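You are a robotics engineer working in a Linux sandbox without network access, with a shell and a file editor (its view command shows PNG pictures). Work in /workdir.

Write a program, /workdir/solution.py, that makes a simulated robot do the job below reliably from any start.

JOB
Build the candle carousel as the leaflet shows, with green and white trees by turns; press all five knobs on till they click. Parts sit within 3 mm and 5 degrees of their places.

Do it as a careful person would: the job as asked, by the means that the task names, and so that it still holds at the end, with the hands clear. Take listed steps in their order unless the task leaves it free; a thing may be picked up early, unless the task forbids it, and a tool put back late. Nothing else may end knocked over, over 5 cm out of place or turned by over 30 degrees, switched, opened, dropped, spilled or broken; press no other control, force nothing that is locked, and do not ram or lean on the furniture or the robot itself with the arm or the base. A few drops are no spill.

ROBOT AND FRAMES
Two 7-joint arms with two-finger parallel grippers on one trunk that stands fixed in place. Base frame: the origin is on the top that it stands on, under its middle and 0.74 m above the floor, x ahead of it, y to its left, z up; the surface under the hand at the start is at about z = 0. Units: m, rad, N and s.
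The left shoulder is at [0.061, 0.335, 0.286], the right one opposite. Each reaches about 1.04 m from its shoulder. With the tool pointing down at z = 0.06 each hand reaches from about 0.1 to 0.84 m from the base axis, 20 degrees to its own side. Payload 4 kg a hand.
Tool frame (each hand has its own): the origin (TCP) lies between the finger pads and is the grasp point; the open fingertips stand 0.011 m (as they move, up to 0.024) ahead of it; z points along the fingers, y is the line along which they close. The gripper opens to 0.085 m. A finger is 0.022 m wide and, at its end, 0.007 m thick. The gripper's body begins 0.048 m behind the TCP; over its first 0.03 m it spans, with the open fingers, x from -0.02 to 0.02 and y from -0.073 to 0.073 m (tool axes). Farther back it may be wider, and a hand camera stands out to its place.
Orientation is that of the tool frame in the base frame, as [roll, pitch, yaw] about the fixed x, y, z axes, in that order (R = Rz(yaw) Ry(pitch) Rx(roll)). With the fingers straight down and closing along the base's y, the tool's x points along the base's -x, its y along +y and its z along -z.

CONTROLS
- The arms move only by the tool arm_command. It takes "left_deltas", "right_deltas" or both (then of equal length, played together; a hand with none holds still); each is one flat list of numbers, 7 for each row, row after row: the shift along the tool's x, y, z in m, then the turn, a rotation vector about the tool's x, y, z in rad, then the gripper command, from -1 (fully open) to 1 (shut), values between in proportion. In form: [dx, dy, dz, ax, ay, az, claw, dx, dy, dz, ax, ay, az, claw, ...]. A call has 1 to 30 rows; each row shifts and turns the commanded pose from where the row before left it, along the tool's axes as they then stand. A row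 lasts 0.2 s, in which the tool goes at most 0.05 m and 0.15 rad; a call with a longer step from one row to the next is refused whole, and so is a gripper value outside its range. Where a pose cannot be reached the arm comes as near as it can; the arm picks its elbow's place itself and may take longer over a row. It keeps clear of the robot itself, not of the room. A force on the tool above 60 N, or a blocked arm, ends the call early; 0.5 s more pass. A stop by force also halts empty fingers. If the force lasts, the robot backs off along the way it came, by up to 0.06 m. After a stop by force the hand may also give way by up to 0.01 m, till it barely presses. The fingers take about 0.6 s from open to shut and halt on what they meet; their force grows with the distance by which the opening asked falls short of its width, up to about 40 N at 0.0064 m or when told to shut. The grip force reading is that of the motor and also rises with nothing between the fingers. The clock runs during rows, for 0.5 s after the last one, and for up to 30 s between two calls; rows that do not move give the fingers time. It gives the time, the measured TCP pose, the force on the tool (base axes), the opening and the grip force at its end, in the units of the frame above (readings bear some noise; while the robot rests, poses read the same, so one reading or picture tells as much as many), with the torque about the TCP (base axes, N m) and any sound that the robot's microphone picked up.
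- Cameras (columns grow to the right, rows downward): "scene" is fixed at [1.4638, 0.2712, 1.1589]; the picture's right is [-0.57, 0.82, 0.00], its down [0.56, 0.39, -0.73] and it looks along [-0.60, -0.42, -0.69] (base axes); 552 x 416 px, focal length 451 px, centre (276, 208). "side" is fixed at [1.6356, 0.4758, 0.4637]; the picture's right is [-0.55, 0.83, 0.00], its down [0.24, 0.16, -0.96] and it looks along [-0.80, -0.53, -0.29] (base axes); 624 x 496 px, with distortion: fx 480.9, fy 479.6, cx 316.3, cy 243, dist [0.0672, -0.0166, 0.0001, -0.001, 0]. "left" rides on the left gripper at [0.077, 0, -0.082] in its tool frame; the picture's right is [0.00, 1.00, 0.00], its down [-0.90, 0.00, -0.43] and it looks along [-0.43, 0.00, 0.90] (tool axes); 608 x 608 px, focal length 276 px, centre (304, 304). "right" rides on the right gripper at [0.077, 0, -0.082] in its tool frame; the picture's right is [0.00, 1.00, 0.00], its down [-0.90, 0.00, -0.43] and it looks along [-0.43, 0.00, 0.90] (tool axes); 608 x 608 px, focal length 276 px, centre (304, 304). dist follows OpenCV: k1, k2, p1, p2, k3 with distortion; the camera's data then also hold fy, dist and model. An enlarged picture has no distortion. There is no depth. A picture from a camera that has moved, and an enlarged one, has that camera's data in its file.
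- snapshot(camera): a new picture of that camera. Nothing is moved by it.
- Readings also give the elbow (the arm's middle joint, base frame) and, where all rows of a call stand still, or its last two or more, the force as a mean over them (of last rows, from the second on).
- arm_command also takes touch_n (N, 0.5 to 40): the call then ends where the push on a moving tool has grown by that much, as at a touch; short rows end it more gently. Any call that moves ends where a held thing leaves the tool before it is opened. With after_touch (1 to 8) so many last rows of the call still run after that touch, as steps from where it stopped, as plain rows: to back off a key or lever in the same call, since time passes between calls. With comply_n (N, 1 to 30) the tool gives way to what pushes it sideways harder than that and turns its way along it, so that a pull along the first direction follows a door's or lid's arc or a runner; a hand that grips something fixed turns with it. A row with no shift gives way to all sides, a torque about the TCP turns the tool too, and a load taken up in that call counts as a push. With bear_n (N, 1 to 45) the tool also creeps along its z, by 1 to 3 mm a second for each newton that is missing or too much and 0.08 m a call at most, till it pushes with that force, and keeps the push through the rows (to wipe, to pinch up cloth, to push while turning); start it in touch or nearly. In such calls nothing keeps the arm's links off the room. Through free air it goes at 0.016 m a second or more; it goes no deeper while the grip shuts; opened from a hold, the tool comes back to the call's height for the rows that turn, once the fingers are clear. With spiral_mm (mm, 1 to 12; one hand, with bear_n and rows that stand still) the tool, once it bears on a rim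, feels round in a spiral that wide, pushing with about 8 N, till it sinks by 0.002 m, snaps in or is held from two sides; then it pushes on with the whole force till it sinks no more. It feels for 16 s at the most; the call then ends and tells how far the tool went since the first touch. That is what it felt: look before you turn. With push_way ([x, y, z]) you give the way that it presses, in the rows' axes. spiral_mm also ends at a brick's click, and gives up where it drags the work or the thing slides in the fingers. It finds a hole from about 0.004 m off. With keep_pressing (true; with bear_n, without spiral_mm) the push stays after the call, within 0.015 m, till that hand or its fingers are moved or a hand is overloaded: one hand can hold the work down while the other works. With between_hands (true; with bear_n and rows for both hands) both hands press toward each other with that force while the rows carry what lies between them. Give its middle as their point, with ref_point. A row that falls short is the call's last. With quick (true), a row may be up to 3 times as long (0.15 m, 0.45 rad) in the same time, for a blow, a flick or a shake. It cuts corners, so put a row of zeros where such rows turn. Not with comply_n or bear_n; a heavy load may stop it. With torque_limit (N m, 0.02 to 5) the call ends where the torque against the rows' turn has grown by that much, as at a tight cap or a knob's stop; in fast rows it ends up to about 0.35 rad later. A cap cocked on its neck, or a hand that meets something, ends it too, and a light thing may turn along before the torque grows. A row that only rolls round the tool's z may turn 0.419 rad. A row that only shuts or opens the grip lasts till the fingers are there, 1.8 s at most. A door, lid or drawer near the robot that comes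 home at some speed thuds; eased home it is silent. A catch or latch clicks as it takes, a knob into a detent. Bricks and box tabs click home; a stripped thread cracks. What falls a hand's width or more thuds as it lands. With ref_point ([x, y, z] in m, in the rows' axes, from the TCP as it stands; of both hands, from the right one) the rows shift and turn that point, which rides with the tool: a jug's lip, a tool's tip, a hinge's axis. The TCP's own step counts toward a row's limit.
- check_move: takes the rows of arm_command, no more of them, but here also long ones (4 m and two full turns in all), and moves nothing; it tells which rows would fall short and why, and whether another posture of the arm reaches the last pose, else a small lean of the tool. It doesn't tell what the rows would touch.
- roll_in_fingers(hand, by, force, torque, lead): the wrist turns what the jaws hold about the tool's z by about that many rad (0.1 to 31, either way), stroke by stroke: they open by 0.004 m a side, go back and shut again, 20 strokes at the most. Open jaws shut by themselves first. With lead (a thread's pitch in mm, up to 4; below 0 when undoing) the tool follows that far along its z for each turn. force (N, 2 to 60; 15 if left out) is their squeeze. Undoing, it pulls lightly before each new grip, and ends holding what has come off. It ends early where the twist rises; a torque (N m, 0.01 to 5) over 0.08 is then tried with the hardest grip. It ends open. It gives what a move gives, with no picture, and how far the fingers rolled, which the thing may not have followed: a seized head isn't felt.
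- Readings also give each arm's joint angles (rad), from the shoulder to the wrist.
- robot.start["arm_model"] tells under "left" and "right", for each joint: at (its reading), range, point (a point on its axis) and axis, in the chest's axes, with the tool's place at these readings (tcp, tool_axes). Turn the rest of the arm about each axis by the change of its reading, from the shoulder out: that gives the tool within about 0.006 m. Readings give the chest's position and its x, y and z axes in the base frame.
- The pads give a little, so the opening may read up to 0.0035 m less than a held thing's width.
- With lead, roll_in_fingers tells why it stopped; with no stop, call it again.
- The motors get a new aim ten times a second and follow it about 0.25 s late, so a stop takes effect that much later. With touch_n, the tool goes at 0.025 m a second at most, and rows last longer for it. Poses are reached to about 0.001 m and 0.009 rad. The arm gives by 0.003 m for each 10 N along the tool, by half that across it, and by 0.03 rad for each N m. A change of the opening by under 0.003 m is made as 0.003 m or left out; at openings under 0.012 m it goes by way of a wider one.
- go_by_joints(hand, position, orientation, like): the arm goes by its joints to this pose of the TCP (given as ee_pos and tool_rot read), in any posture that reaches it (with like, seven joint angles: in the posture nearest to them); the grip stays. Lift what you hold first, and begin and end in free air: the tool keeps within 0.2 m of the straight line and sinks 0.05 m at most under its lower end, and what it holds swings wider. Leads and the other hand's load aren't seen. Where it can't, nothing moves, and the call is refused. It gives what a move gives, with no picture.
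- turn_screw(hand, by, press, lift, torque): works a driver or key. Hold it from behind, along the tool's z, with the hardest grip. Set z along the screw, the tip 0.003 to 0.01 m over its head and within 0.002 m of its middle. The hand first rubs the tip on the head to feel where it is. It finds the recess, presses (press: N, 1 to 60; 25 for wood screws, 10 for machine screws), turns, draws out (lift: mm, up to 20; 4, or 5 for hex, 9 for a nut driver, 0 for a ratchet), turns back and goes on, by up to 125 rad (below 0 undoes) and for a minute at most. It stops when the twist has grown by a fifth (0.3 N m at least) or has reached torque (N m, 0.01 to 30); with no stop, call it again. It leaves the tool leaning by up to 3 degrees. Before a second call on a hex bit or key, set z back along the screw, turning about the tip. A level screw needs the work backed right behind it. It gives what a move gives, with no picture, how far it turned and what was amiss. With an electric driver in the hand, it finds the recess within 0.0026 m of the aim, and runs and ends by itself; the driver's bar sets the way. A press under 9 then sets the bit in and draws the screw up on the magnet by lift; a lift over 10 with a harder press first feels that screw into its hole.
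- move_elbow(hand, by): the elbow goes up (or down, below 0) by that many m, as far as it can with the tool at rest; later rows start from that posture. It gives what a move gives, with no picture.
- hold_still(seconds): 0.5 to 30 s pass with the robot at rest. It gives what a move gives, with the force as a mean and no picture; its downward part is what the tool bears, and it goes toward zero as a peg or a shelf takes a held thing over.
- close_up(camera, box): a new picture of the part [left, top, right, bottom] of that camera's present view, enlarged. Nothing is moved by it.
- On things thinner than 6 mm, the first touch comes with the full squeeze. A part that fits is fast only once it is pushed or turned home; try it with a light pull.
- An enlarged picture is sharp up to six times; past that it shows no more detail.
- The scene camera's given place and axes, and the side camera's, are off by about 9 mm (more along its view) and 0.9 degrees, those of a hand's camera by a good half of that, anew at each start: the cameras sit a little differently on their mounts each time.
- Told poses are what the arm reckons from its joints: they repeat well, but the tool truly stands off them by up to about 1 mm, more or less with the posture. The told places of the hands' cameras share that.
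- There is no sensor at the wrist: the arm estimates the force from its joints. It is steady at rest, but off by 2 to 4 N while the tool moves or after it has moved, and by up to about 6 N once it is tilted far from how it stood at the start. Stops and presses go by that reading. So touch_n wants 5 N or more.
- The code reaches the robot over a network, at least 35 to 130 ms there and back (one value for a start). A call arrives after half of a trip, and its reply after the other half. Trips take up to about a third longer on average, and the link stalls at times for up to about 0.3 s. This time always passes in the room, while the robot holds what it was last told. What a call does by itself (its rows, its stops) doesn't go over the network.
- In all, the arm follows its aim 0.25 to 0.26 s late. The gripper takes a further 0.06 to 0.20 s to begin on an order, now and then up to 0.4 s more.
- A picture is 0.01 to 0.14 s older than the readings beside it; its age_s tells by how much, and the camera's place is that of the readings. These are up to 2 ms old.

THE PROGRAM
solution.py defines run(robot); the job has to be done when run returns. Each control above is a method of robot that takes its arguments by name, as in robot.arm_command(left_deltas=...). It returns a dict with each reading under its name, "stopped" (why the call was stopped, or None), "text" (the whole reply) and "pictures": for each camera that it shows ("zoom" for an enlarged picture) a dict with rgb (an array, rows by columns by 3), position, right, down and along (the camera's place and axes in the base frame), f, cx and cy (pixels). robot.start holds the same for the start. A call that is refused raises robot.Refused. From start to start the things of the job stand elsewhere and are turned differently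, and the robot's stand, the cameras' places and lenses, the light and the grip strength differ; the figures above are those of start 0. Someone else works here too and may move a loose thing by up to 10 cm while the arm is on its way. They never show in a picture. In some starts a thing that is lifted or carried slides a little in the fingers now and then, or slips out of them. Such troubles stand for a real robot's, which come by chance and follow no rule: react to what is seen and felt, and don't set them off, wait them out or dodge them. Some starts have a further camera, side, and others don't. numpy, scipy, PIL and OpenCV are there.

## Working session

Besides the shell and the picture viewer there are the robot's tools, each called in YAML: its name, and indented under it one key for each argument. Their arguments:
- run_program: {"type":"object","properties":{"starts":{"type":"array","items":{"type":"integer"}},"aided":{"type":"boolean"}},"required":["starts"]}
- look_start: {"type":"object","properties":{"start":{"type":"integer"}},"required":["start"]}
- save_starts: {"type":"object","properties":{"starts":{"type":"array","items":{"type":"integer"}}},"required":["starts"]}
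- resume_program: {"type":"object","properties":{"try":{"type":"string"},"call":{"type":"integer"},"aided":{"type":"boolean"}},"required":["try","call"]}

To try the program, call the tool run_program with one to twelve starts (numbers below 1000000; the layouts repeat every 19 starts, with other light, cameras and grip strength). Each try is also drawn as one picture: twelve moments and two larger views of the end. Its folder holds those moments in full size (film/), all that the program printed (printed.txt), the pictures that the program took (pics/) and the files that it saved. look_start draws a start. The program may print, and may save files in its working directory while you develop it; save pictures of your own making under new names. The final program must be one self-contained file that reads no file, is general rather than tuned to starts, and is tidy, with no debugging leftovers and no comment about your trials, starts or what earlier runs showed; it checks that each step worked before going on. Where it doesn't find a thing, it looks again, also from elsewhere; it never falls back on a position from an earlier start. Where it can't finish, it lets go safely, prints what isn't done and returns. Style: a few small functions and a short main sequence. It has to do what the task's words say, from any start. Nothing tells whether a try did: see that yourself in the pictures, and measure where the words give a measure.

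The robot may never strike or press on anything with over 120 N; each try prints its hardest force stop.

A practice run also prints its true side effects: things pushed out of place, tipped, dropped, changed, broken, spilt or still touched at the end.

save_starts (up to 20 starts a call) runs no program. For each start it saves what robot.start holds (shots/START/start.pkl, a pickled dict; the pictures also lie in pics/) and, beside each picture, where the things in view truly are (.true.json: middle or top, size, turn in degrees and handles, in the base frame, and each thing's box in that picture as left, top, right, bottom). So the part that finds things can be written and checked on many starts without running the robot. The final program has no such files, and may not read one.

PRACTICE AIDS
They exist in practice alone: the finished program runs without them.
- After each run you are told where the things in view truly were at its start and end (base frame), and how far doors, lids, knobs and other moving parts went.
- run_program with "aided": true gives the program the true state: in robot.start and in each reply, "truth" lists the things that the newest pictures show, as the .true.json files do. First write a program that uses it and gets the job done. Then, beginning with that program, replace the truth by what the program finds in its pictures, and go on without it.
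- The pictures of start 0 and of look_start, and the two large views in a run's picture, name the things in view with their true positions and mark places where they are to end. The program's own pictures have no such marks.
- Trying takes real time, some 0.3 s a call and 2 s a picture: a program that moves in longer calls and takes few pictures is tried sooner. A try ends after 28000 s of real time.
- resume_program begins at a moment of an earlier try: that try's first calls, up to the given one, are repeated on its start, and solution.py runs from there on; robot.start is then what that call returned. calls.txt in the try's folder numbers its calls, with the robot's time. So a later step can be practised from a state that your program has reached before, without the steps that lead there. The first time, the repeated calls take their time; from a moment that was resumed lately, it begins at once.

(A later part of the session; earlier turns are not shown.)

```bash
cd /workdir; cat src/c_vision.py src/d_plan.py
```

```text
# ---------------------------------------------------------------- seeing

GOOD_MATCH = 0.22


class View:
    """A picture, where it was taken from, and the things that may hide others in it."""

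    def __init__(self, picture, camera, gains, screens):
        self.camera, self.eye = camera, camera[:3, 3]
        self.screens = [part for part in screens if part.shape.colour != "grey"]
        self.f, self.centre = picture["f"], np.array([picture["cx"], picture["cy"]]) - 0.5
        self.rgb = cv2.GaussianBlur(np.float32(picture["rgb"] * gains / 255), (0, 0), 0.8).clip(0, 1)
        self.lab = cv2.cvtColor(self.rgb, cv2.COLOR_RGB2Lab)
        self.limit, self.cell = np.array(self.rgb.shape[1::-1]) - 1, 0.012 * self.f
        self.inside = np.pad(np.ones(self.limit[::-1] - 1, bool), 1)
        self.depth_maps, self.wide_maps = {}, {}

    def pixels(self, points):
        local = (points - self.eye) @ self.camera[:3, :3]
        return self.f * local[..., :2] / np.maximum(local[..., 2:], 1) + self.centre

    def scale(self, point):
        return self.f / norm(point - self.eye)

    def read(self, image, pixels, *layer):
        x, y = np.moveaxis(np.clip(pixels + 0.5, 0, self.limit).astype(int), -1, 0)
        return image[(*layer, y, x)]

    def colours(self):
        r, g, b = cv2.split(np.log(cv2.GaussianBlur(self.rgb, (0, 0), 1.2) + 0.01))
        red, green = (r - g > 0.6) & (r - g > 1.5 * (g - b)), r - g < -0.2
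        plain, pale = ~red & ~green, r - b < 0.55
        return {"red": red, "green": green, "wood": plain & (r - b > 0.48),
                "grey": plain & pale & (g < -0.5), "white": plain & pale & (g > -1.2)}

    def edge_maps(self):
        """Edge strength from 0 to 1, for eight directions of the edge's normal."""
        dx, dy = (cv2.Sobel(self.lab, -1, i, 1 - i, scale=1 / 8) for i in (1, 0))
        slopes = np.array([norm(dx * np.cos(a) + dy * np.sin(a), axis=2) for a in np.arange(8) * np.pi / 8])
        slopes = np.maximum(slopes - np.roll(slopes, 4, 0), 0).astype(np.float32)
        return slopes / (slopes + 1.5)

    def cells(self, points):
        index = (np.clip(self.pixels(points), -self.cell, self.limit + self.cell) / self.cell + 1).astype(int)
        return index[:, 1], index[:, 0]

    def depths(self, part):
        """A coarse map of how near the part comes to the camera."""
        key = part.shape, part.pose.tobytes()
        if key not in self.depth_maps:
            cloud, depth = part.cloud(2), np.full((self.limit[::-1] / self.cell + 3).astype(int), 1e4, np.float32)
            np.minimum.at(depth, self.cells(cloud), np.float32(norm(cloud - self.eye, axis=1)))
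            self.depth_maps[key] = cv2.erode(depth, np.ones((3, 3)))
        return self.depth_maps[key]

    def unhidden(self, points, part):
        pixels, cells, distance = self.pixels(points), self.cells(points), norm(points - self.eye, axis=1)
        shown = ((pixels > 4) & (pixels < self.limit - 4)).all(1)
        for other in self.screens:
            if other is not part and other.shape is not part.shape.whole:
                shown &= self.depths(other)[cells] > distance - 8
        return shown

    def outline(self, part, spacing):
        """The part's visible edges, about spacing pixels apart: points and normals in the picture."""
        step = spacing / self.scale(part.middle)
        points, tangents = part.shape.edges(put(inv(part.pose), self.eye)[0], step)
        points, tangents = put(part.pose, points), tangents @ part.pose[:3, :3].T
        shown = self.unhidden(points, part)
        along = unit(self.pixels(points + 0.1 * tangents) - self.pixels(points))
        return points[shown], along[shown, ::-1] * (1, -1)

    def nearest_edges(self, pixels, normals, spread):
        """For each pixel: how far along its normal the likeliest edge lies, and how clear that is."""
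        steps = np.arange(-3 * spread - 3, 3 * spread + 3.1, 0.5)
        spots = (pixels[:, None] + normals[:, None] * steps[:, None]).astype(np.float32)
        sideways = (normals[:, None, ::-1] * (1, -1)).astype(np.float32)
        across = sum(cv2.remap(self.lab, spots + k * sideways, None, cv2.INTER_LINEAR,
                               borderMode=cv2.BORDER_REPLICATE) for k in range(-2, 3))
        light = across[..., 0].mean(1, keepdims=True) + 50
        slope = 35 * norm(across[:, 4:] - across[:, :-4], axis=2) / light
        before, here, after, steps = slope[:, :-2], slope[:, 1:-1], slope[:, 2:], steps[3:-3]
        peaks = (here >= before) & (here >= after)
        offsets = steps + peaks * 0.25 * (before - after) / np.minimum(before - 2 * here + after, -1e-6)
        clarity = peaks * (here / (here + 2)) ** 2 * np.exp(-0.5 * (offsets / spread) ** 2)
        best = np.arange(len(pixels)), clarity.argmax(1)
        return offsets[best], clarity[best]

    def sweep(self, part, shifts, slack):
        """How well the part's edges match at each of these shifts, give or take slack."""
        points, normals = self.outline(part, 8)
        if len(points) < 8:
            return np.zeros(len(shifts))
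        keep = slice(None, None, len(points) // 120 + 1)
        layers = np.round(np.arctan2(normals[keep, 1], normals[keep, 0]) * 8 / np.pi).astype(int) % 8
        maps = self.widened(int(np.ceil(slack * self.scale(part.middle))))
        return self.read(maps, self.pixels(points[keep] + shifts[:, None]), layers).mean(1)

    def widened(self, pixels):
        if pixels not in self.wide_maps:
            wide = [cv2.dilate(layer, np.ones((2 * pixels + 1,) * 2)) for layer in self.edge_maps]
            self.wide_maps = {pixels: np.array([cv2.blur(layer, (pixels | 1,) * 2) for layer in wide])}
        return self.wide_maps[pixels]

    def tint(self, part, shifts=np.zeros((1, 3))):
        """How well the colours fit the part at each of these shifts, from 0 to 1."""
        def share(points):
            points = put(part.pose, points)
            pixels = self.pixels(points[self.unhidden(points + shifts.mean(0), part) | (len(shifts) > 1)]
                                 + shifts[:, None])
            return self.read(self.colours[part.shape.colour] & self.inside, pixels).sum(1) / max(pixels.shape[1], 1)

        return share(part.shape.core) * (1 if part.shape.halo is None else 1 - share(part.shape.halo))


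def fit(views, part, sigma, frame=None):
    """Moves the part's edges onto those in the views. Sigma is how far it may shift and turn in frame.

    Returns how well it then matches (0 to 1) and how firmly each way of moving is fixed."""
    frame = pose(part.middle) if frame is None else frame
    sigma, start, x = np.array(sigma), inv(frame) @ part.pose, np.zeros(6)
    for spreads in ((5, 3, 2), (2, 1.4, 1)):
        outlines = [(view, put(inv(part.pose), points), normals) for view in views
                    for points, normals in [view.outline(part, 4)] if len(points) > 12]
        if not outlines:
            return 0.0, np.diag(sigma ** -2.0)
        for spread in spreads:
            slopes, offsets, clarity = [], [], []
            nudged = frame @ np.array([twist(x + d) for d in np.diag(sigma * 1e-3)]) @ start
            for view, points, normals in outlines:
                pixels = view.pixels(put(part.pose, points))
                slopes.append(((view.pixels(put(nudged, points)) - pixels) * normals).sum(2).T * 1e3)
                for pile, values in zip((offsets, clarity), view.nearest_edges(pixels, normals, spread)):
                    pile.append(values)
            slopes, offsets, clarity = (np.concatenate(pile) for pile in (slopes, offsets, clarity))
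            change = np.zeros(6)
            for _ in range(6):
                weights = 0.3 * clarity / (spread ** 2 + 3 * (offsets - slopes @ change) ** 2)
                firmness = slopes.T @ (slopes * weights[:, None]) + np.eye(6)
                change = np.linalg.solve(firmness, slopes.T @ (weights * offsets) - x / sigma)
            x += change * sigma
            part.pose = frame @ twist(x) @ start
    return clarity.mean(), firmness / np.outer(sigma, sigma)


def locate(view, part, reach, sigma, frame=None):
    """Looks for the part within reach of where it is thought to be, along the frame's x and y, and fits it."""
    frame = pose(part.middle) if frame is None else frame
    step = max(reach / 12, 0.7)
    shifts = grid(*[np.arange(-reach, reach + 0.1, step)] * 2) @ frame[:3, :2].T
    scores = view.sweep(part, shifts, step / 2) * (1 - 0.1 * (norm(shifts, axis=1) / reach) ** 2)
    part.pose = pose(shifts[scores.argmax()]) @ part.pose
    return fit([view], part, sigma, pose(shifts[scores.argmax()]) @ frame)[0]


def find_turn(view, part, span):
    """Turns a part that spins freely, by span at most, until it and what stands on it match the view."""
    start, riders = part.pose, [other for other in view.screens if other.host is part]

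    def match(turn):
        part.pose = start @ spun(turn)
        points, normals = (np.vstack(pile) for pile in zip(*(view.outline(x, 3) for x in (part, *riders))))
        keep = abs(norm(put(inv(start), points)[:, :2], axis=1) - 33) < 13
        if not keep.any():
            return 0.0
        return view.nearest_edges(view.pixels(points[keep]), normals[keep], 1.5)[1].sum() / (keep.sum() + 20)

    part.pose = start @ spun(max(sorted(np.arange(-span, span, 0.02), key=abs), key=match))


def refit(view, part, span=0.4):
    """Measures anew a part of the carousel, after those that carry it; tells how well it matches."""
    if part.host:
        refit(view, part.host)
    start, sigma = part.pose, (1.5, 1.5, 0.01, 0.0005, 0.0005, 0.02)
    if part.shape in (TURNTABLE, FAN):
        find_turn(view, part, span)
    match = fit([view], part, sigma, pose(start[:3, 3]))[0]
    if match < GOOD_MATCH:
        match = locate(view, part, 3 if part.host else 8, sigma, pose(start[:3, 3]))
    if match < GOOD_MATCH:
        part.pose = start
    return match


def looseness(part):
    """How far a part that rests on something level may be off from where it is thought to be."""
    tilt = 0.002 if part.pose[2, 2] > 0.99 else 0.05
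    return 3, 3, 0.1, tilt, tilt, 0.1


def resting_poses(shape, tilt, step):
    """Poses of a shape that rests at the origin with this tilt, turned all round."""
    rest = twist([0, 0, 0, 0, np.radians(tilt), 0])
    if tilt:
        rest[:3, 3] = -put(rest, shape.middle)[0] * (1, 1, 0) - put(rest, shape.cloud(2))[:, 2].min() * UP
    period = 2 * np.pi if tilt else shape.period
    count = max(int(np.ceil(period / min(3 * step / shape.size, 0.27))), 1)
    return [spun(period * k / count) @ rest for k in range(count)]


def search(view, shape, spots, step):
    """The best match for the shape standing or lying on one of the spots, and how good it is."""
    guesses = []
    for rest in (rest for tilt in (0, *shape.lies) for rest in resting_poses(shape, tilt, step)):
        likely = spots[view.tint(Part(shape, rest), spots) > 0.5]
        _, patch = np.unique(likely[:, :2] // (30 + 1.5 * shape.size), axis=0, return_inverse=True)
        for members in (likely[patch == k] for k in np.unique(patch)):
            middle = members.mean(0)
            scores = view.sweep(Part(shape, pose(middle) @ rest), members - middle, step / 2)
            guesses.append((scores.max(), pose(members[scores.argmax()]) @ rest))
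    best = 0.0, None
    for _, place in sorted(guesses, key=lambda guess: -guess[0])[:6]:
        part = Part(shape, place)
        match = fit([view], part, looseness(part))[0] * min(view.tint(part)[0] / 0.85, 1) ** 2
        match *= min(view.unhidden(part.cloud(5), part).mean() / 0.7, 1)
        best = max(best, (match, part), key=lambda pair: pair[0])
    return best


# ---------------------------------------------------------------- planning

SPINS = np.array([spun(k * np.pi / 12) for k in range(24)])
PLAY = 10  # the fingers open this much wider than the part
UPPER_ARM, FOREARM, WRIST = 420.8, 314.3, 309.5


def tool_pose(state):
    """State: place, bearing of the camera's side, roll, and tilt that lifts the camera. 0 points down."""
    state = np.asarray(state, float)
    turn = Rotation.from_euler("ZXY", state[..., 3:].reshape(-1, 3) * (1, 1, -1)).as_matrix() * (1, -1, -1)
    return pose(state[..., :3], turn.reshape(state.shape[:-1] + (3, 3)))


def state_of(tool):
    return np.r_[tool[:3, 3], Rotation.from_matrix(tool[:3, :3] * (1, -1, -1)).as_euler("ZXY") * (1, 1, -1)]


class Relief:
    """How high things stand on the table, seen from above, in cells of a millimetre."""
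    DEPTH, WIDTH = 1100, 1600

    def __init__(self, parts):
        heights = np.zeros((self.DEPTH, self.WIDTH), np.float32)
        for part in parts:
            cloud = part.cloud(2)
            np.maximum.at(heights.ravel(), self.cells(cloud), np.float32(cloud[:, 2]))
        self.widened = functools.cache(lambda margin: cv2.dilate(
            heights, cv2.getStructuringElement(cv2.MORPH_ELLIPSE, (2 * margin + 1,) * 2)))

    def cells(self, points):
        row, column = (points[..., 0] + 0.5).astype(int), (points[..., 1] + self.WIDTH / 2 + 0.5).astype(int)
        return np.clip(row * self.WIDTH + column, 0, self.DEPTH * self.WIDTH - 1)

    def lifts(self, points, *margins):
        """For each margin: how far each set of points must rise to be level with all that is so near."""
        cells = self.cells(points)
        return np.array([(self.widened(margin).take(cells) - points[..., 2]).max(-1) for margin in margins])


def strain(shoulder, tools):
    """How hard these poses are on an arm with its elbow up: 0 is easy, from 4 on it is out of reach."""
    axis = tools[..., :3, 2]
    wrist = tools[..., :3, 3] - WRIST * axis - shoulder
    span, side = norm(wrist, axis=-1, keepdims=True), unit(np.cross(UP, wrist))
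    bend = np.arccos(np.clip((span ** 2 + FOREARM ** 2 - UPPER_ARM ** 2) / (2 * span * FOREARM), -1, 1))
    forearm = np.cos(bend) * wrist / span + np.sin(bend) * np.cross(side, wrist / span)
    hinge = unit(np.cross(forearm, axis))
    swivel, pitch, roll = (np.arccos(np.clip((a * b).sum(-1), -1, 1))
                           for a, b in ((side, hinge), (forearm, axis), (hinge, -tools[..., :3, 1])))
    excess = [(span[..., 0] - 670) / 28, (380 - span[..., 0]) / 40, (swivel - 1.6) / 0.3,
              (pitch - 1.65) / 0.15, (0.7 - pitch) / 0.2, (roll - 1.8) / 0.48]
    return np.maximum(np.max(excess, 0), 0) ** 2


def awkwardness(shoulder, relief, own, tools, shape):
    """What it costs to bring the hand straight down to each pose, around a part with relief own."""
    cost = strain(shoulder, tools) + 30 * np.maximum(abs(tools[:, 2, 1]) - 0.05, 0)
    cost[cost > 4] = np.inf
    for step in (20, 7):
        tried = np.isfinite(cost)
        points = put(tools[tried], hand(shape.grip[0] + PLAY).cloud(step))
        lifts = np.vstack([own.lifts(points, 2, 12), relief.lifts(points, 3, 5, 8, 12)])
        cost[tried] += np.where(lifts[[0, 2]].max(0) > -0.9, np.inf, 0)
    above = raised(tools[tried], lifts.max(0) + 15)
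    cost[tried] += (2, 0.7) @ (lifts[3:5] > -0.9) + 0.5 * strain(shoulder, above)
    return cost


@functools.cache
def grasps(shape):
    """Tool poses in the part's frame with its axis across the pads, and the cost of each."""
    width, lowest, *zone = shape.grip
    tilt, back, low = grid(np.radians(np.arange(-30, 91, 5)), (-8, -5, -2, 1, 4, 8, 11),
                           lowest + np.array([-4, 0, 3, 12])).T
    side = np.where(tilt < 0, -1, 1)
    corner = tool_pose(np.c_[-side * back, 0 * low, low, 0 * low, 0 * low, tilt])
    tools = corner @ pose(np.c_[11 * side, 0 * low, 0 * low - fingertip(width)])
    x, _, z = np.moveaxis(put(inv(tools), np.outer(np.arange(*zone, 0.5) + 0.25, UP)), -1, 0)
    held = (abs(x) < 10.5) & (abs(fingertip(width) - 19 - z) < 18.5)
    contact = held.sum(1) / 2 + 1e-9
    cost = 12 / contact + abs(tilt) * 2.5 + (held * abs(x)).sum(1) / contact / 10
    return [(cost[k], tools[k]) for k in np.argsort(cost) if contact[k] > 3.9]


def plan_transfer(shoulder, relief, part, goal, bound=20.0):
    """The best way, if it costs less than bound, to move the part to the goal: cost and grasp pose."""
    here, there, best = Relief([part]), Relief([Part(part.shape, goal)]), None
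    turns = np.subtract.outer(np.arange(24), np.arange(24)) * np.pi / 12
    alike = abs(wrapped(turns, part.shape.period or np.pi / 12)) < 0.01
    for cost, grasp in grasps(part.shape):
        if cost >= bound:
            break
        total = cost + awkwardness(shoulder, relief, here, part.pose @ SPINS @ grasp, part.shape)
        if total.min() < bound:
            leave = awkwardness(shoulder, relief, there, goal @ SPINS @ grasp, part.shape)
            total += np.where(alike, leave, np.inf).min(1)
        if total.min() < bound:
            bound, best = total.min(), part.pose @ SPINS[total.argmin()] @ grasp
    return bound, best


def plan_landing(shoulder, relief, part, goal):
    """The best of the goal's like turns for a part that is held: cost and that pose of the part."""
    goals = goal @ SPINS[::round(part.shape.period * 12 / np.pi) or 1]
    cost = awkwardness(shoulder, relief, Relief([Part(part.shape, goal)]), goals @ inv(part.local), part.shape)
    return cost.min(), goals[cost.argmin()]


def plan_route(shoulder, relief, body, start, end):
    """Tool states from above start to above end that keep the body's points low but clear of things."""
    start, end = state_of(start), state_of(end)
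    short, best = wrapped(end[3] - start[3]), (np.inf, None)
    for swing, detour in itertools.product((short, short - np.sign(short) * 2 * np.pi),
                                           grid((0, -70, 70, -140), (0, -70, 70))):
        end[3] = start[3] + swing
        count = int(max((norm(end[:2] - start[:2]) + 1.5 * norm(detour)) / 15, norm(end[3:] - start[3:]) / 0.12))
        share = np.linspace(0, 1, count + 2)
        states = start + np.outer(share, end - start)
        states[:, :2] += np.outer(np.sin(np.pi * share), detour)
        need = states[:, 2] + np.maximum(relief.lifts(put(tool_pose(states), body), 12)[0] + 12, 0)
        need = np.maximum.reduce([need, np.r_[need[1:], 0], np.r_[0, need[:-1]]])
        states[:, 2] = np.minimum(np.maximum.accumulate(need), np.maximum.accumulate(need[::-1])[::-1])
        worst = strain(shoulder, tool_pose(states)).max()
        cost = 5 * count + 3 * states[:, 2].max() + 20 * worst + 500 * max(worst - 4, 0)
        if cost < best[0]:
            best = cost, states
    return tool_pose(best[1])
```

```bash
cd /workdir; cat src/e_arm.py src/f_bench.py
```

```text
# ---------------------------------------------------------------- one arm

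def camera_pose(picture):
    axes = np.column_stack([picture["right"], picture["down"], picture["along"]])
    return pose(np.multiply(picture["position"], 1000), Rotation.from_matrix(axes).as_matrix())


class Arm:
    """Moves one hand, keeps its latest readings and takes pictures with its camera."""

    def __init__(self, robot, name):
        self.robot, self.name, self.side = robot, name, 1 if name == "left" else -1
        self.read(robot.start)
        self.claw, self.load, self.heard, self.gains = -1.0, None, "", np.ones(3)
        self.hand = Part(hand(85), self.pose, self)
        self.lens = robot.start["pictures"][name]
        self.mount = inv(self.pose) @ camera_pose(self.lens)
        self.shoulder = 1000 * np.add(robot.start["chest position"], robot.start["arm_model"][name]["point"][1])
        self.rest = tool_pose([470, 430 * self.side, 370, 0, 0, 0])

    def read(self, reply):
        self.pose = pose(np.multiply(reply[self.name + "_ee_pos"], 1000),
                         Rotation.from_euler("xyz", reply[self.name + "_tool_rot"]).as_matrix())
        self.opening = 1000 * reply[self.name + "_gripper_width"]
        self.force = np.array(reply[self.name + "_force"])
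        return reply

    def bearing(self, point):
        return np.arctan2(point[1] - self.shoulder[1], point[0] - self.shoulder[0])

    def send(self, moves, **options):
        """Plays these steps of the tool; tells whether they all ran."""
        rows = [float(value) for move in moves for value in (*move[:3] / 1000, *move[3:], self.claw)]
        self.reply = self.read(self.robot.arm_command(**{self.name + "_deltas": rows}, **options))
        self.heard += self.reply.get("heard", "")
        return not self.reply["stopped"]

    def move(self, *poses, step=18.0, pause=3, **options):
        """Goes straight from pose to pose and rests for some rows; tells whether it got there."""
        moves = []
        for here, there in itertools.pairwise((self.pose, *poses)):
            way = untwist(inv(here) @ there)
            count = int(max(norm(way[:3]) / step, norm(way[3:]) / 0.13) + 1)
            between = [twist(way * k / count) for k in range(count + 1)]
            moves += [untwist(inv(a) @ b) for a, b in itertools.pairwise(between)]
        moves += [np.zeros(6)] * pause
        return (all(self.send(moves[k:k + 30], **options) for k in range(0, len(moves), 30))
                and norm(self.pose[:3, 3] - poses[-1][:3, 3]) < 12)

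    def lower(self, tool, step):
        """Goes to the pose by feel; tells whether it got there."""
        return self.move(tool, step=step, touch_n=6)

    def bear(self, tool, force):
        """Pushes down toward the pose until it meets this force. The arm is springy, so it aims lower."""
        self.move(raised(tool, -force - 5), step=3.5, pause=0, touch_n=force)

    def grip(self, opening):
        claw, self.claw = self.claw, float(np.clip(1 - opening / 42.5, -1, 1))
        if claw != self.claw:
            self.send([np.zeros(6)])
        self.hand.shape = hand(round(self.opening))

    def unfold(self, tool):
        """Goes by the joints to a pose, in the posture with the elbow up."""
        like = [self.bearing(tool[:3, 3]), 0.5, 0, 1.4, 0, 1.2, 0]
        self.read(self.robot.go_by_joints(
            hand=self.name, position=(tool[:3, 3] / 1000).tolist(), like=[float(q) for q in like],
            orientation=Rotation.from_matrix(tool[:3, :3]).as_euler("xyz").tolist()))

    def picture(self, point=None, radius=None):
        """A picture of all that the camera sees, or of what is within radius of a point."""
        if point is None:
            return self.robot.snapshot(camera=self.name)["pictures"][self.name]
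        local = put(inv(self.pose @ self.mount), point)[0]
        size, depth = np.array(self.lens["rgb"].shape[1::-1]), max(local[2], 1)
        half = np.clip(self.lens["f"] * radius / depth, size.min() / 12, size.min() / 2)
        middle = np.clip(self.lens["f"] * local[:2] / depth + (self.lens["cx"], self.lens["cy"]), half, size - half)
        corners = [int(value) for value in (*middle - half, *middle + half)]
        return self.robot.close_up(camera=self.name, box=corners)["pictures"]["zoom"]

    def viewpoint(self, point, distance, turn, tilt, slant=0.0):
        """A tool pose with the camera at a distance from the point, slant away from right above it."""
        bearing = self.bearing(point) + turn
        tool = tool_pose([0, 0, 0, bearing, 0, tilt])
        eye = point + distance * polar(np.sin(slant), bearing, np.cos(slant))
        return pose(eye - (tool @ self.mount)[:3, 3]) @ tool


# ---------------------------------------------------------------- the workplace

KIT = {TURNTABLE: 1, ROOF: 1, FAN: 1, TOP_KNOB: 1, CANDLE: 4, GREEN_TREE: 2, WHITE_TREE: 2, PILLAR: 4, KNOB: 4}
HOMES = {LARGE_TRAY: list(KIT)[:4], SMALL_TRAY: list(KIT)[4:]}
WOOD = np.array([190, 145, 90])  # each camera's colours are balanced so that the base looks like this
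DECKS = np.array([0, 6, 15, 25.5, 119.5])  # table, trays, base, turntable, roof


class Bench:
    """Both arms and what is known of the things on the table."""

    def __init__(self, robot):
        self.left, self.right = self.arms = Arm(robot, "left"), Arm(robot, "right")
        self.parts = []

    def prepare(self):
        """Brings the arms into their working posture, calibrates their cameras and finds everything."""
        for arm in self.arms:
            arm.move(raised(arm.pose, max(370 - arm.pose[2, 3], 0)))
        for arm in self.arms:
            arm.unfold(arm.rest)
        self.find(BASE)
        for arm in self.right, self.left:
            self.calibrate(arm, self.all(BASE)[0])
        self.survey()

    def all(self, shape):
        return [part for part in self.parts if part.shape is shape]

    def loose(self, shape):
        return [part for part in self.all(shape) if not part.host]

    def relief(self, *without):
        return Relief(part for part in self.parts if part not in without and part.host not in self.arms)

    def view(self, arm, point=None, radius=None):
        picture = arm.picture(point, radius)
        return View(picture, arm.pose @ arm.mount, arm.gains, self.parts + [arm.hand])

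    def travel(self, arm, tool):
        """Takes the hand and its load over everything to a pose, with the other hand out of the way."""
        for other in self.arms:
            if other is not arm and norm(other.pose[:3, 3] - other.rest[:3, 3]) > 30:
                self.fly(other, other.rest)
        self.fly(arm, tool)

    def fly(self, arm, tool):
        relief = self.relief()
        body = np.vstack([put(part.local, part.shape.cloud(8)) for part in (arm.hand, arm.load) if part])
        tool = raised(tool, max(relief.lifts(put(tool, body), 4)[0] + 8, 0))
        for _ in range(3):
            route = plan_route(arm.shoulder, relief, body, arm.pose, tool)
            if arm.move(route[0], pause=0) and arm.move(*route[1:], pause=0) and arm.move(tool):
                return
            if "limit" in (arm.reply["stopped"] or ""):
                break
        raise Trouble(f"the {arm.name} hand cannot get where it should")

    def spots(self, centre, reach):
        """Places about the centre where something could rest."""
        spots = grid(*[np.arange(-reach, reach, 2)] * 2, [0]) + centre * (1, 1, 0)
        relief = self.relief(*self.all(HOLDER))
        spots[:, 2], around_it = (relief.widened(margin).take(relief.cells(spots)) for margin in (2, 4))
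        return spots[(abs(spots[:, 2:] - DECKS).min(1) < 0.4) & (around_it < spots[:, 2] + 1)]

    def look_from(self, arm, viewpoint, *zoom):
        """A view from high up, with the fingers out of the way."""
        self.travel(arm, viewpoint)
        arm.grip(85)
        return self.view(arm, *zoom)

    def overviews(self):
        """Yields views of the whole table."""
        for x, y, height in ((490, 260, 560), (490, -200, 560), (560, -300, 440), (560, 380, 440), (660, 80, 440)):
            arm = self.left if y > 0 else self.right
            yield self.look_from(arm, arm.viewpoint(np.array([x, y, 0]), height, -1.4 * arm.side, 0.35))

    def find(self, *shapes):
        """Finds large things on the table; known ones keep the like turn nearest to their old one."""
        best = {shape: (GOOD_MATCH, None) for shape in shapes}
        for count, view in enumerate(self.overviews()):
            view.screens = view.screens[-1:]
            spots = grid(*[range(-300, 300, 6)] * 2, [0]) + view.eye * (1, 1, 0)
            for shape in shapes:
                best[shape] = max(best[shape], search(view, shape, spots, 6), key=lambda pair: pair[0])
            if count and all(part for _, part in best.values()):
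                break
        for shape, (_, part) in best.items():
            if not part:
                raise Trouble(f"the {shape.name} is not to be seen")
            self.parts += [] if self.all(shape) else [part]
            known = self.all(shape)[0]
            turn = untwist(inv(known.pose) @ part.pose)[5]
            known.pose = part.pose @ spun(wrapped(turn, shape.period) - turn)

    def survey(self):
        """Finds afresh the base, the leaflet, the trays and all loose parts."""
        self.find(BASE, LEAFLET, *HOMES)
        self.parts = [part for part in self.parts if part.host or part.shape not in KIT]
        base, *trays = (self.all(shape)[0] for shape in (BASE, *HOMES))
        refit(self.look_down(base.middle, 0), base)
        for tray in trays:
            view = self.look_down(tray.middle, 0)
            locate(view, tray, 12, looseness(tray))
            self.spot(view, tray.middle, 140, HOMES[tray.shape])
        for turn, aside in ((0.7, 0), (-0.7, 0), (0, (0, -150, 0)), (0, (0, 150, 0)), (0, (-130, 0, 0))):
            for point in (place.middle + aside for place in (base, *trays)):
                if any(len(self.all(shape)) < count for shape, count in KIT.items()):
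                    self.spot(self.look_down(point, turn), point, 200, KIT)

    def look_down(self, point, turn):
        arm = min(self.arms, key=lambda arm: norm(arm.shoulder - point))
        return self.look_from(arm, arm.viewpoint(point, 400, turn, 0.2, -0.09), point, 200)

    def spot(self, view, centre, reach, shapes):
        """Adds the missing parts of these shapes that the view shows about the centre."""
        for shape in shapes:
            while len(self.all(shape)) < KIT[shape]:
                match, part = search(view, shape, self.spots(centre, reach), 2)
                if match < GOOD_MATCH:
                    break
                self.parts.append(part)
                view.screens.append(part)

    def calibrate(self, arm, base):
        """Finds how the hand's camera really sits, and its colour cast, from views of the base."""
        sights, colours = [], []
        for aside, distance, turn, tilt in ((0, 300, 0, 0), (0, 300, 1.3, 0), (90, 420, 0.6, 0.45),
                                            (0, 310, 0, 0.6), (-90, 420, -0.6, 0.45), (0, 300, -1.3, 0)):
            point = base.middle + polar(aside, arm.bearing(base.middle) + turn + QUARTER)
            self.travel(arm, arm.viewpoint(point, distance, turn, tilt, 0.3 - 0.7 * tilt))
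            view = self.view(arm, base.middle, 125)
            view.screens.remove(base)
            seen = max((Part(BASE, pose(view.camera[:3, 2] * depth) @ base.pose) for depth in range(-20, 21, 10)),
                       key=lambda trial: locate(view, trial, 24, (5, 5, 5, 0.01, 0.01, 0.03)))
            match, firmness = fit([view], seen, (20, 20, 20, 0.1, 0.1, 0.1), seen.pose)
            if match > GOOD_MATCH:
                spread = inv(firmness) + np.diag(np.square([0.3, 0.3, 0.3, 0.0015, 0.0015, 0.0015]))
                sights.append((view.camera, seen.pose, np.linalg.cholesky(inv(spread)).T))
                colours.extend(view.read(view.rgb, view.pixels(put(seen.pose, BASE.core))))
        if len(sights) < 4:
            raise Trouble(f"the {arm.name} camera does not see the base well enough")
        guess = spun(untwist(base.pose)[5], base.pose[:3, 3] * (1, 1, 0))

        def misfit(x):
            truly = guess @ spun(x[8], (*x[6:8], 0))
            errors = [weight @ untwist(inv(seen) @ camera @ inv(twist(x[:6])) @ inv(camera) @ truly)
                      for camera, seen, weight in sights]
            return np.concatenate(errors + [x[:6] / (6, 6, 12, 0.012, 0.012, 0.012)])

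        x = least_squares(misfit, np.zeros(9), loss="soft_l1", f_scale=2).x
        arm.mount, base.pose = arm.mount @ twist(x[:6]), guess @ spun(x[8], (*x[6:8], 0))
        arm.gains = WOOD / 255 / np.median(colours, 0)
```

```bash
cd /workdir; cat src/g_work.py; cat dev/debug.py; cat mk.sh rs.sh lg
```

```text
# ---------------------------------------------------------------- handling

HOVER = 22  # a held part waits this far above its seat while the camera looks at both
TIGHT = {KNOB: 4.5, TOP_KNOB: 4.5, FAN: 25}  # these may stay so far above their seats until they are pressed
PUSHES = 18, 28, 40, 40


def clearance(bench, tool, *carried):
    """How far the tool must rise from this pose for these things on it to be above all that is near."""
    points = put(tool, np.vstack([put(part.local, part.shape.cloud(4)) for part in carried]))
    return max(bench.relief().lifts(points, 4)[0], 0)


def choose(bench, parts, goal):
    """The arm, part and grasp that bring one of the parts to the goal pose most easily, or None."""
    bound, best = 20.0, None
    for part in sorted(parts, key=lambda part: norm(part.middle - goal[:3, 3])):
        relief = bench.relief(part)
        for arm in sorted(bench.arms, key=lambda arm: norm(arm.shoulder - part.middle)):
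            cost, grasp = plan_transfer(arm.shoulder, relief, part, goal, bound)
            if grasp is not None:
                bound, best = cost - 1.5, (arm, part, grasp)
    return best


def centred(local):
    """A part's pose in the tool frame once the pads have pushed its axis into the plane between them."""
    axis = local[:3, 2]
    lean = Rotation.from_rotvec(np.cross(axis, unit(axis * (1, 0, 1)))).as_matrix()
    return pose(local[:3, 3] * (1, 0, 1), lean @ local[:3, :3])


def reach_around(bench, arm, part, grasp):
    """Looks at the part from above, goes down around it and grips it."""
    width, hold, expected = part.shape.grip[0], inv(part.pose) @ grasp, part.middle
    height = clearance(bench, grasp, Part(hand(width + PLAY), np.eye(4))) + 15
    arm.grip(width + PLAY)
    bench.travel(arm, raised(grasp, height))
    view = bench.view(arm, part.middle, part.shape.size + 25)
    if locate(view, part, 10, looseness(part)) < GOOD_MATCH:
        raise Trouble(f"the {part.shape.name} is not where it was")
    grasp = part.pose @ hold
    if norm(part.middle - expected) > 3 and bench.relief(part).lifts(put(grasp, arm.hand.shape.cloud(4)), 1) > 0:
        raise Trouble(f"there is no room for the fingers beside the {part.shape.name}")
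    arm.move(raised(grasp, height), raised(grasp, height - 8), pause=1)
    if arm.lower(grasp, 5):
        arm.grip(0)
        if abs(arm.opening - width) < 2.5:
            return
    back_off(bench, arm, part)
    raise Trouble(f"the fingers did not get hold of the {part.shape.name}")


def back_off(bench, arm, part):
    """Opens the fingers around the part and lifts the hand clear."""
    arm.grip(part.shape.grip[0] + PLAY)
    arm.move(raised(arm.pose, clearance(bench, arm.pose, arm.hand) + 15))


def take(bench, arm, part, grasp):
    reach_around(bench, arm, part, grasp)
    arm.load, arm.origin = part, part.pose
    if part.shape is PILLAR and part.pose[2, 2] > 0.99 and len(bench.all(HOLDER)) < 4:
        bench.parts.append(Part(HOLDER, part.pose, bench.all(SMALL_TRAY)[0]))
    part.attach(arm, arm.pose @ centred(inv(arm.pose) @ part.pose))


def release(bench, arm, host=None):
    part, arm.load = arm.load, None
    part.attach(host, part.pose)
    back_off(bench, arm, part)


def holds(arm):
    return arm.load and abs(arm.opening - arm.load.shape.grip[0]) < 2.5


def set_down(bench, arm, place):
    """Puts the held part down loose, in this pose or one like it."""
    if holds(arm):
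        cost, landing = plan_landing(arm.shoulder, bench.relief(), arm.load, place)
        tool = (landing if cost < np.inf else place) @ inv(arm.load.local)
        bench.travel(arm, raised(tool, clearance(bench, tool, arm.hand, arm.load) + 15))
        arm.lower(raised(tool, 12), 5)
        arm.lower(raised(tool, -0.5), 1.5)
    release(bench, arm)


def stage(bench, shape, goal):
    """Moves a part to a free place, in a pose from which it can be brought to the goal."""
    relief, tray = bench.relief(), bench.all(LARGE_TRAY)[0]
    spots = bench.spots(tray.middle, 100)[::37]
    spots = spots[relief.widened(int(shape.size) + 25).take(relief.cells(spots)) < 13]
    for spot in sorted(spots, key=lambda spot: norm(spot - goal[:3, 3]))[:20:5]:
        for rest in (rest for tilt in (0, *shape.lies[:1]) for rest in resting_poses(shape, tilt, 5)[::3]):
            place = pose(spot) @ rest
            plan = choose(bench, [Part(shape, place)], goal) and choose(bench, bench.loose(shape), place)
            if plan:
                take(bench, *plan)
                return set_down(bench, plan[0], place)
    raise Trouble(f"no {shape.name} lies so that it can be put in place")


def sight(bench, arm, goal):
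    """Measures the held part and the goal's host in one picture."""
    part = arm.load
    if not holds(arm):
        raise Trouble(f"the {part.shape.name} slipped out of the fingers")
    view = bench.view(arm, (part.pose[:3, 3] + goal.pose[:3, 3]) / 2, max(part.shape.size + 20, 65))
    match = locate(view, part, 4, (0.7, 0.3, 0.3, 0.01, 0.02, 0.02), arm.pose)
    if min(match, refit(view, goal.host)) < GOOD_MATCH:
        raise Trouble(f"the {part.shape.name} and its place are not both to be seen")


def insert(bench, arm, goal):
    """Carries the held part over the goal and lowers it until it sits."""
    part = arm.load
    cost, goal.pose = plan_landing(arm.shoulder, bench.relief(), part, goal.pose)
    if cost == np.inf:
        raise Trouble(f"the {part.shape.name} is held the wrong way")
    tool = goal.pose @ inv(part.local)
    entry = max(clearance(bench, tool, part), 8)
    bench.travel(arm, raised(tool, entry + HOVER))
    for _ in range(3):
        sight(bench, arm, goal)
        tool = goal.pose @ inv(part.local)
        arm.move(raised(tool, entry + HOVER), raised(tool, entry + 6), pause=1)
        arm.move(raised(tool, entry + 3), pause=1)
        arm.heard = ""
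        arm.lower(raised(tool, -0.7), 1.5)
        for force in PUSHES:
            if part.shape is FAN and not seated(part, goal, TIGHT[FAN]):
                arm.bear(tool, force)
        if "snap" in arm.heard or seated(part, goal, TIGHT.get(part.shape, 2.5)):
            return
        arm.move(raised(tool, entry + HOVER))
    raise Trouble(f"the {part.shape.name} does not go into its place")


def seated(part, goal, slack):
    return part.pose[2, 3] < goal.pose[2, 3] + slack


def press(bench, arm, part, goal):
    """Bears down with the fingertips, harder and harder, until a knob clicks or the fan is down."""
    opening, aside = (11, 0) if part.shape is FAN else (0, 3.5)
    top = put(goal.pose, 2 * part.shape.middle)[0]
    tool = tool_pose([*top, arm.bearing(top), 0, 0]) @ pose((0, aside, -fingertip(opening)))
    above = raised(tool, part.pose[2, 3] - goal.pose[2, 3] + 16)
    for force in PUSHES:
        if "snap" in arm.heard:
            return True
        bench.travel(arm, above)
        arm.grip(opening)
        arm.bear(tool, force)
        down = part.shape is FAN and arm.pose[2, 3] < tool[2, 3] + 2
        arm.move(above)
        if down:
            return True
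    return "snap" in arm.heard


def close_views(bench, arm, part, turns):
    """Yields views of a part of the carousel from these sides; None is from where the hand is."""
    middle = part.middle
    for turn in turns:
        if turn is not None:
            bench.travel(arm, arm.viewpoint(middle, 230, turn, 0, 0.5))
        yield bench.view(arm, middle, max(part.shape.size + 25, 65))


def confirm(bench, arm, part, goal):
    """Checks in a picture that the part sits at the goal, and looks from other sides if it seems not to."""
    for view in close_views(bench, arm, goal, (None, 0, 1.2, -1.2)):
        part.pose = goal.pose
        if refit(view, part) > GOOD_MATCH and norm(part.middle - goal.middle) < 3:
            return
    part.attach(None, part.pose)
    raise Trouble(f"the {part.shape.name} does not sit in its place")


def find_spindle(bench, roof):
    """The fan's seat on the roof. It is measured beforehand, because the held fan hides it."""
    spindle = Part(SPINDLE, roof.pose @ pose(27.9 * UP), roof)
    for view in close_views(bench, bench.left, spindle, (0, 1.2, -1.2)):
        if refit(view, spindle) > GOOD_MATCH:
            return spindle.local
    raise Trouble("the spindle is not to be seen")


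def install(bench, shape, host, seat):
    """Brings a part of this shape to its seat on the host."""
    goal = Part(shape, host.pose @ seat, host)
    plan = choose(bench, bench.loose(shape), goal.pose)
    if not plan:
        stage(bench, shape, goal.pose)
        raise Trouble(f"the {shape.name} had to be moved first")
    arm, part, _ = plan
    take(bench, *plan)
    insert(bench, arm, goal)
    release(bench, arm, host)
    fast = shape not in TIGHT or press(bench, arm, part, goal)
    confirm(bench, arm, part, goal)
    if not fast:
        print(f"not done: one {shape.name} is in its place but could not be pressed home")
    return part


def let_go(bench):
    for arm in bench.arms:
        if arm.load:
            set_down(bench, arm, arm.origin)


def persist(bench, step, *details):
    """Does a step. Whenever it goes amiss, lets go, looks at everything anew and does it again."""
    for tries_left in range(5, -1, -1):
        try:
            return step(bench, *details)
        except Trouble as trouble:
            if not tries_left:
                raise
            print(f"{trouble}; looking again")
            let_go(bench)
            bench.survey()


def swing(bench, turntable, aim):
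    """Turns the turntable by its shaft until it stands at this angle to the base."""
    arm = bench.left
    for _ in range(3):
        angle = wrapped(aim - untwist(turntable.local)[5])
        if abs(angle) < 0.05:
            return
        bearing = arm.bearing(turntable.middle)
        grasp = tool_pose([*put(turntable.pose, 124 * UP)[0], bearing - angle / 2, 0, 0])
        reach_around(bench, arm, turntable, grasp)
        shaft = pose(arm.pose[:3, 3])
        arm.move(*(shaft @ spun(angle * share) @ inv(shaft) @ arm.pose for share in (0.5, 1)))
        turntable.pose = turntable.pose @ spun(angle)
        back_off(bench, arm, turntable)
        refit(bench.view(arm, turntable.middle, 100), turntable, 0.6)


def plant_trees(bench, turntable):
    """Fills the two pegs that the right hand reaches best, turns the turntable round and fills the others."""
    start = round(untwist(turntable.local)[5] / QUARTER) * QUARTER
    pegs = sorted(PEGS, key=lambda peg: norm(put(turntable.pose, peg)[0] - bench.right.shoulder))
    for pair in pegs[:2], pegs[2:]:
        for peg in pair:
            persist(bench, install, GREEN_TREE if abs(peg[0]) > 1 else WHITE_TREE, turntable, pose(peg))
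        persist(bench, swing, turntable, start + np.pi)


def build(bench):
    """The leaflet's steps, in their order."""
    base = bench.all(BASE)[0]
    turntable = persist(bench, install, TURNTABLE, base, pose(19 * UP))
    plant_trees(bench, turntable)
    for socket in SOCKETS:
        persist(bench, install, PILLAR, base, pose(socket + 2.5 * UP))
    for place in RINGS:
        persist(bench, install, CANDLE, base, pose(place))
    roof = persist(bench, install, ROOF, base, pose(113.5 * UP))
    for hole in around(63, QUARTER / 2, 6):
        persist(bench, install, KNOB, Part(PILLAR_TIP, roof.pose @ pose(hole), roof), pose())
    fan = persist(bench, install, FAN, roof, persist(bench, find_spindle, roof))
    persist(bench, install, TOP_KNOB, fan, pose(24.6 * UP))


def withdraw(bench):
    """Puts down what is held and takes both hands away."""
    let_go(bench)
    for arm in bench.arms:
        bench.fly(arm, arm.rest)


def run(robot):
    bench = Bench(robot)
    try:
        bench.prepare()
        build(bench)
    except (Trouble, robot.Refused) as trouble:
        missing = {shape.name: count - len(bench.all(shape)) + len(bench.loose(shape)) for shape, count in KIT.items()}
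        print(f"stopped, as {trouble}; not done:", ", ".join(f"{n} x {name}" for name, n in missing.items() if n))
    withdraw(bench)


# ======== development hooks (not part of the final file)
import pickle as _pk, time as _tm, traceback as _tb, sys as _sys
_log = open('log.txt', 'w'); _n = [0]; _t0 = _tm.time(); _last = {}
def note(*a): print(*a, file=_log, flush=True)
def _d(T): return '%s tilt %.1f dir %.0f yaw %.1f' % (T[:3, 3].round(1).tolist(), np.degrees(np.arccos(np.clip(T[2, 2], -1, 1))), np.degrees(np.arctan2(T[1, 2], T[0, 2])), np.degrees(np.arctan2(T[1, 0], T[0, 0])))
def _s(T): x = state_of(T); return '%s %s' % (x[:3].round(1).tolist(), np.degrees(x[3:]).round(1).tolist())
_view = Bench.view
def _v(self, arm, *a, **k):
    keep = {}; pic0 = arm.picture
    def pic(*a, **k): keep['p'] = pic0(*a, **k); return keep['p']
    arm.picture = pic
    try: v = _view(self, arm, *a, **k)
    finally: del arm.picture
    _n[0] += 1; v.tag = 'v%03d' % _n[0]; p = keep['p']
    cv2.imwrite(v.tag + '.jpg', p['rgb'][:, :, ::-1], [cv2.IMWRITE_JPEG_QUALITY, 97, cv2.IMWRITE_JPEG_SAMPLING_FACTOR, cv2.IMWRITE_JPEG_SAMPLING_FACTOR_444])
    v.info = dict(pic={k: x for k, x in p.items() if k != 'rgb'}, camera=v.camera, gains=arm.gains, tool=arm.pose, opening=arm.opening, arm=arm.name, parts=[(q.shape.name, q.pose, q.host in self.arms) for q in self.parts], fits=[], truth=_last.get('truth'))
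    _pk.dump(v.info, open(v.tag + '.pkl', 'wb')); note(v.tag, arm.name, 'by', _sys._getframe(1).f_code.co_name, 'zoom %.1f' % (p['f'] / 275.8), 'real %.0f' % (_tm.time() - _t0), 'MB', __import__('resource').getrusage(0).ru_maxrss // 1024)
    return v
Bench.view = _v
def _truth(part):
    best = None
    for t in _last.get('truth') or []:
        if part.shape.name.split()[-1] in t['name'] and 'centre' in t:
            e = part.middle - np.array(t['centre']) * 1e3
            if best is None or norm(e) < norm(best[0]): best = e, t
    return '' if best is None else 'TRUE err %s tilt %s yaw %s' % (best[0].round(1).tolist(), best[1]['tilt'], best[1]['yaw'])
def _rec(view, part, before, m, what):
    view.info['fits'].append((part.shape.name, before, part.pose, m)); _pk.dump(view.info, open(view.tag + '.pkl', 'wb'))
    note('   ', what, view.tag, part.shape.name, 'm %.2f' % m + (' tint %.2f' % view.tint(part)[0] if part.shape.core is not None else ''), _d(part.pose), 'moved', (part.pose[:3, 3] - before[:3, 3]).round(1).tolist(), _truth(part))
_locate = locate
def locate(view, part, *a, **k):
    before = part.pose.copy(); m = _locate(view, part, *a, **k)
    if _sys._getframe(1).f_code.co_name not in ('<lambda>', 'refit'): _rec(view, part, before, m, 'locate')
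    return m
_search = search
def search(view, shape, *a, **k):
    t = _tm.time(); m, part = _search(view, shape, *a, **k)
    if part: _rec(view, part, part.pose, m, 'search %.1fs' % (_tm.time() - t))
    else: note('    search', shape.name, 'nothing')
    return m, part
_choose = choose
def choose(bench, parts, goal):
    t = _tm.time(); r = _choose(bench, parts, goal); note('CHOOSE', parts and parts[0].shape.name, 'goal', _d(goal), r and (r[0].name, _d(r[1].pose), 'grasp', _s(r[2])), '%.1fs' % (_tm.time() - t)); return r
_refit = refit
def refit(view, part, *a):
    before = part.local.copy(); m = _refit(view, part, *a); _rec(view, part, part.pose @ inv(part.local) @ before, m, 'refit'); return m
_find_turn = find_turn
def find_turn(view, part, span):
    before = part.pose; _find_turn(view, part, span); note('    turn', view.tag, '%.1f' % np.degrees(untwist(inv(before) @ part.pose)[5]), _d(part.pose), _truth(part))
_print = print
def print(*a, **k):
    if 'file' not in k: _print('PRINT', *a, file=_log, flush=True)
    _print(*a, **k)
_SH = {s.name: s for s in list(globals().values()) if isinstance(s, Shape)}
_STATE = None; _calls = [0]; _done = [0]
_install = install
def install(bench, shape, host, seat, *a, **k):
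    if _STATE:
        for p in bench.all(shape):
            if p.host and norm(p.pose[:3, 3] - (host.pose @ seat)[:3, 3]) < 8: return p
    part = _install(bench, shape, host, seat, *a, **k)
    H = lambda p: p.host if p.host is None or p.host in bench.parts else p.host.host
    st = dict(parts=[(p.shape.name, (inv(H(p).pose) @ p.pose if p.host else p.local).tolist(), bench.parts.index(H(p)) if p.host else None) for p in bench.parts], arms=[(a.mount.tolist(), a.gains.tolist(), a.claw) for a in bench.arms], lens={a.name: {k: a.lens[k] for k in ('f', 'cx', 'cy')} for a in bench.arms}, shoulders=[a.shoulder.tolist() for a in bench.arms])
    open('state_%d.txt' % _calls[0], 'w').write(repr(st).replace('np.float64', 'float')); note('DONE', shape.name, 'call', _calls[0], _truth(part))
    return part
_prepare = Bench.prepare
def _p(self):
    if not _STATE: return _prepare(self)
    self.parts = [Part(_SH[n], np.array(T)) for n, T, h in _STATE['parts']]
    for p, (n, T, h) in zip(self.parts, _STATE['parts']): p.host = None if h is None else self.parts[h]
    for a, (m, g, c), sh in zip(self.arms, _STATE['arms'], _STATE['shoulders']): a.mount, a.gains, a.claw, a.shoulder = np.array(m), np.array(g), c, np.array(sh); a.hand.shape = hand(round(a.opening))
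Bench.prepare = _p
_read = Arm.read
def _r(self, reply):
    if reply.get('truth'): _last['truth'] = reply['truth']
    return _read(self, reply)
Arm.read = _r
_send = Arm.send
def _sd(self, moves, **o):
    aim = self.pose
    for m in moves: aim = aim @ twist(m)
    ok = _send(self, moves, **o); r = self.reply
    std = ('stopped', 'text', 't', 'pictures', 'truth', 'chest position', 'chest axes')
    extra = {k: v for k, v in r.items() if k not in std and not k.startswith(('left', 'right', 'stop'))}
    note(' ', self.name[0], 't%.0f' % r['t'], len(moves), o or '', _s(self.pose), 'err', (self.pose[:3, 3] - aim[:3, 3]).round(1).tolist(), 'F', r[self.name + '_force'], 'w %.1f' % self.opening, 'q', np.round(r[self.name + '_joint angles'], 1).tolist(), (r['stopped'] or '').replace('the force on the tool changed by as much as was asked', 'touch').replace('the commanded pose', 'cmd')[:150], extra or '', 'by', _sys._getframe(3 if _sys._getframe(1).f_code.co_name == '<genexpr>' else 2).f_code.co_name)
    return ok
Arm.send = _sd
_ls = least_squares
def least_squares(*a, **k):
    r = _ls(*a, **k); note('RESID n %d max %.1f rms %.2f' % (len(r.fun), abs(r.fun).max(), r.fun.std())); return r
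_cal = Bench.calibrate
def _c(self, arm, base):
    m = arm.mount; _cal(self, arm, base); note('CAL', arm.name, (untwist(inv(m) @ arm.mount) * [1, 1, 1, 1e3, 1e3, 1e3]).round(1).tolist(), _d(base.pose), _truth(base), 'gains', arm.gains.round(2))
Bench.calibrate = _c
_run = run
def run(robot):
    if _STATE:
        robot.start.setdefault('pictures', {}); robot.start.setdefault('chest position', [0, 0, 0]); robot.start.setdefault('arm_model', {k: dict(point=[[0, 0, 0]] * 2) for k in ('left', 'right')})
        for k, l in _STATE['lens'].items(): robot.start['pictures'][k] = dict(l, rgb=np.zeros((608, 608, 3)), position=[0, 0, 0], right=[1, 0, 0], down=[0, 1, 0], along=[0, 0, 1])
        robot.start.update({k: v for k, v in robot.hold_still(seconds=0.5).items() if k != 'pictures'})
    for name in ('snapshot', 'close_up', 'arm_command', 'go_by_joints', 'hold_still'):
        def wrap(f):
            def g(**k):
                r = f(**k); _calls[0] += 1
                if r.get('truth'): _last['truth'] = r['truth']
                return r
            return g
        try: setattr(robot, name, wrap(getattr(robot, name)))
        except Exception as e: note('nowrap', e)
    try: _run(robot)
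    except Exception: note(_tb.format_exc()); print(_tb.format_exc()[-300:])
    note('real', _tm.time() - _t0)
#!/bin/bash
cd /workdir; cat src/[a-z]_*.py > clean.py; if [ "$1" = final ]; then cp clean.py solution.py; else cat clean.py dev/debug.py $1 > solution.py; fi; python3 -m py_compile solution.py; wc -l clean.py
#!/bin/bash
# rs.sh RUNDIR CALL [extra]
cd /workdir; (echo -n "_STATE = "; cat runs/$1/state_$2.txt; echo; echo "_calls[0] = $2"; [ -n "$3" ] && cat $3) > dev/extra.py; ./mk.sh dev/extra.py
#!/bin/bash
# lg RUN START FROM_PATTERN [N]
sed -n "/$3/,\$p" /workdir/runs/$1_start$2/log.txt | sed 's/moved \[0.0, 0.0, 0.0\]//; s/ q \[[^]]*\]//; s/-0\.0\b/0/g; s/\.0\b//g; s/, / /g; s/  */ /g' | head -${4:-1000} | cut -c1-${5:-260}
```

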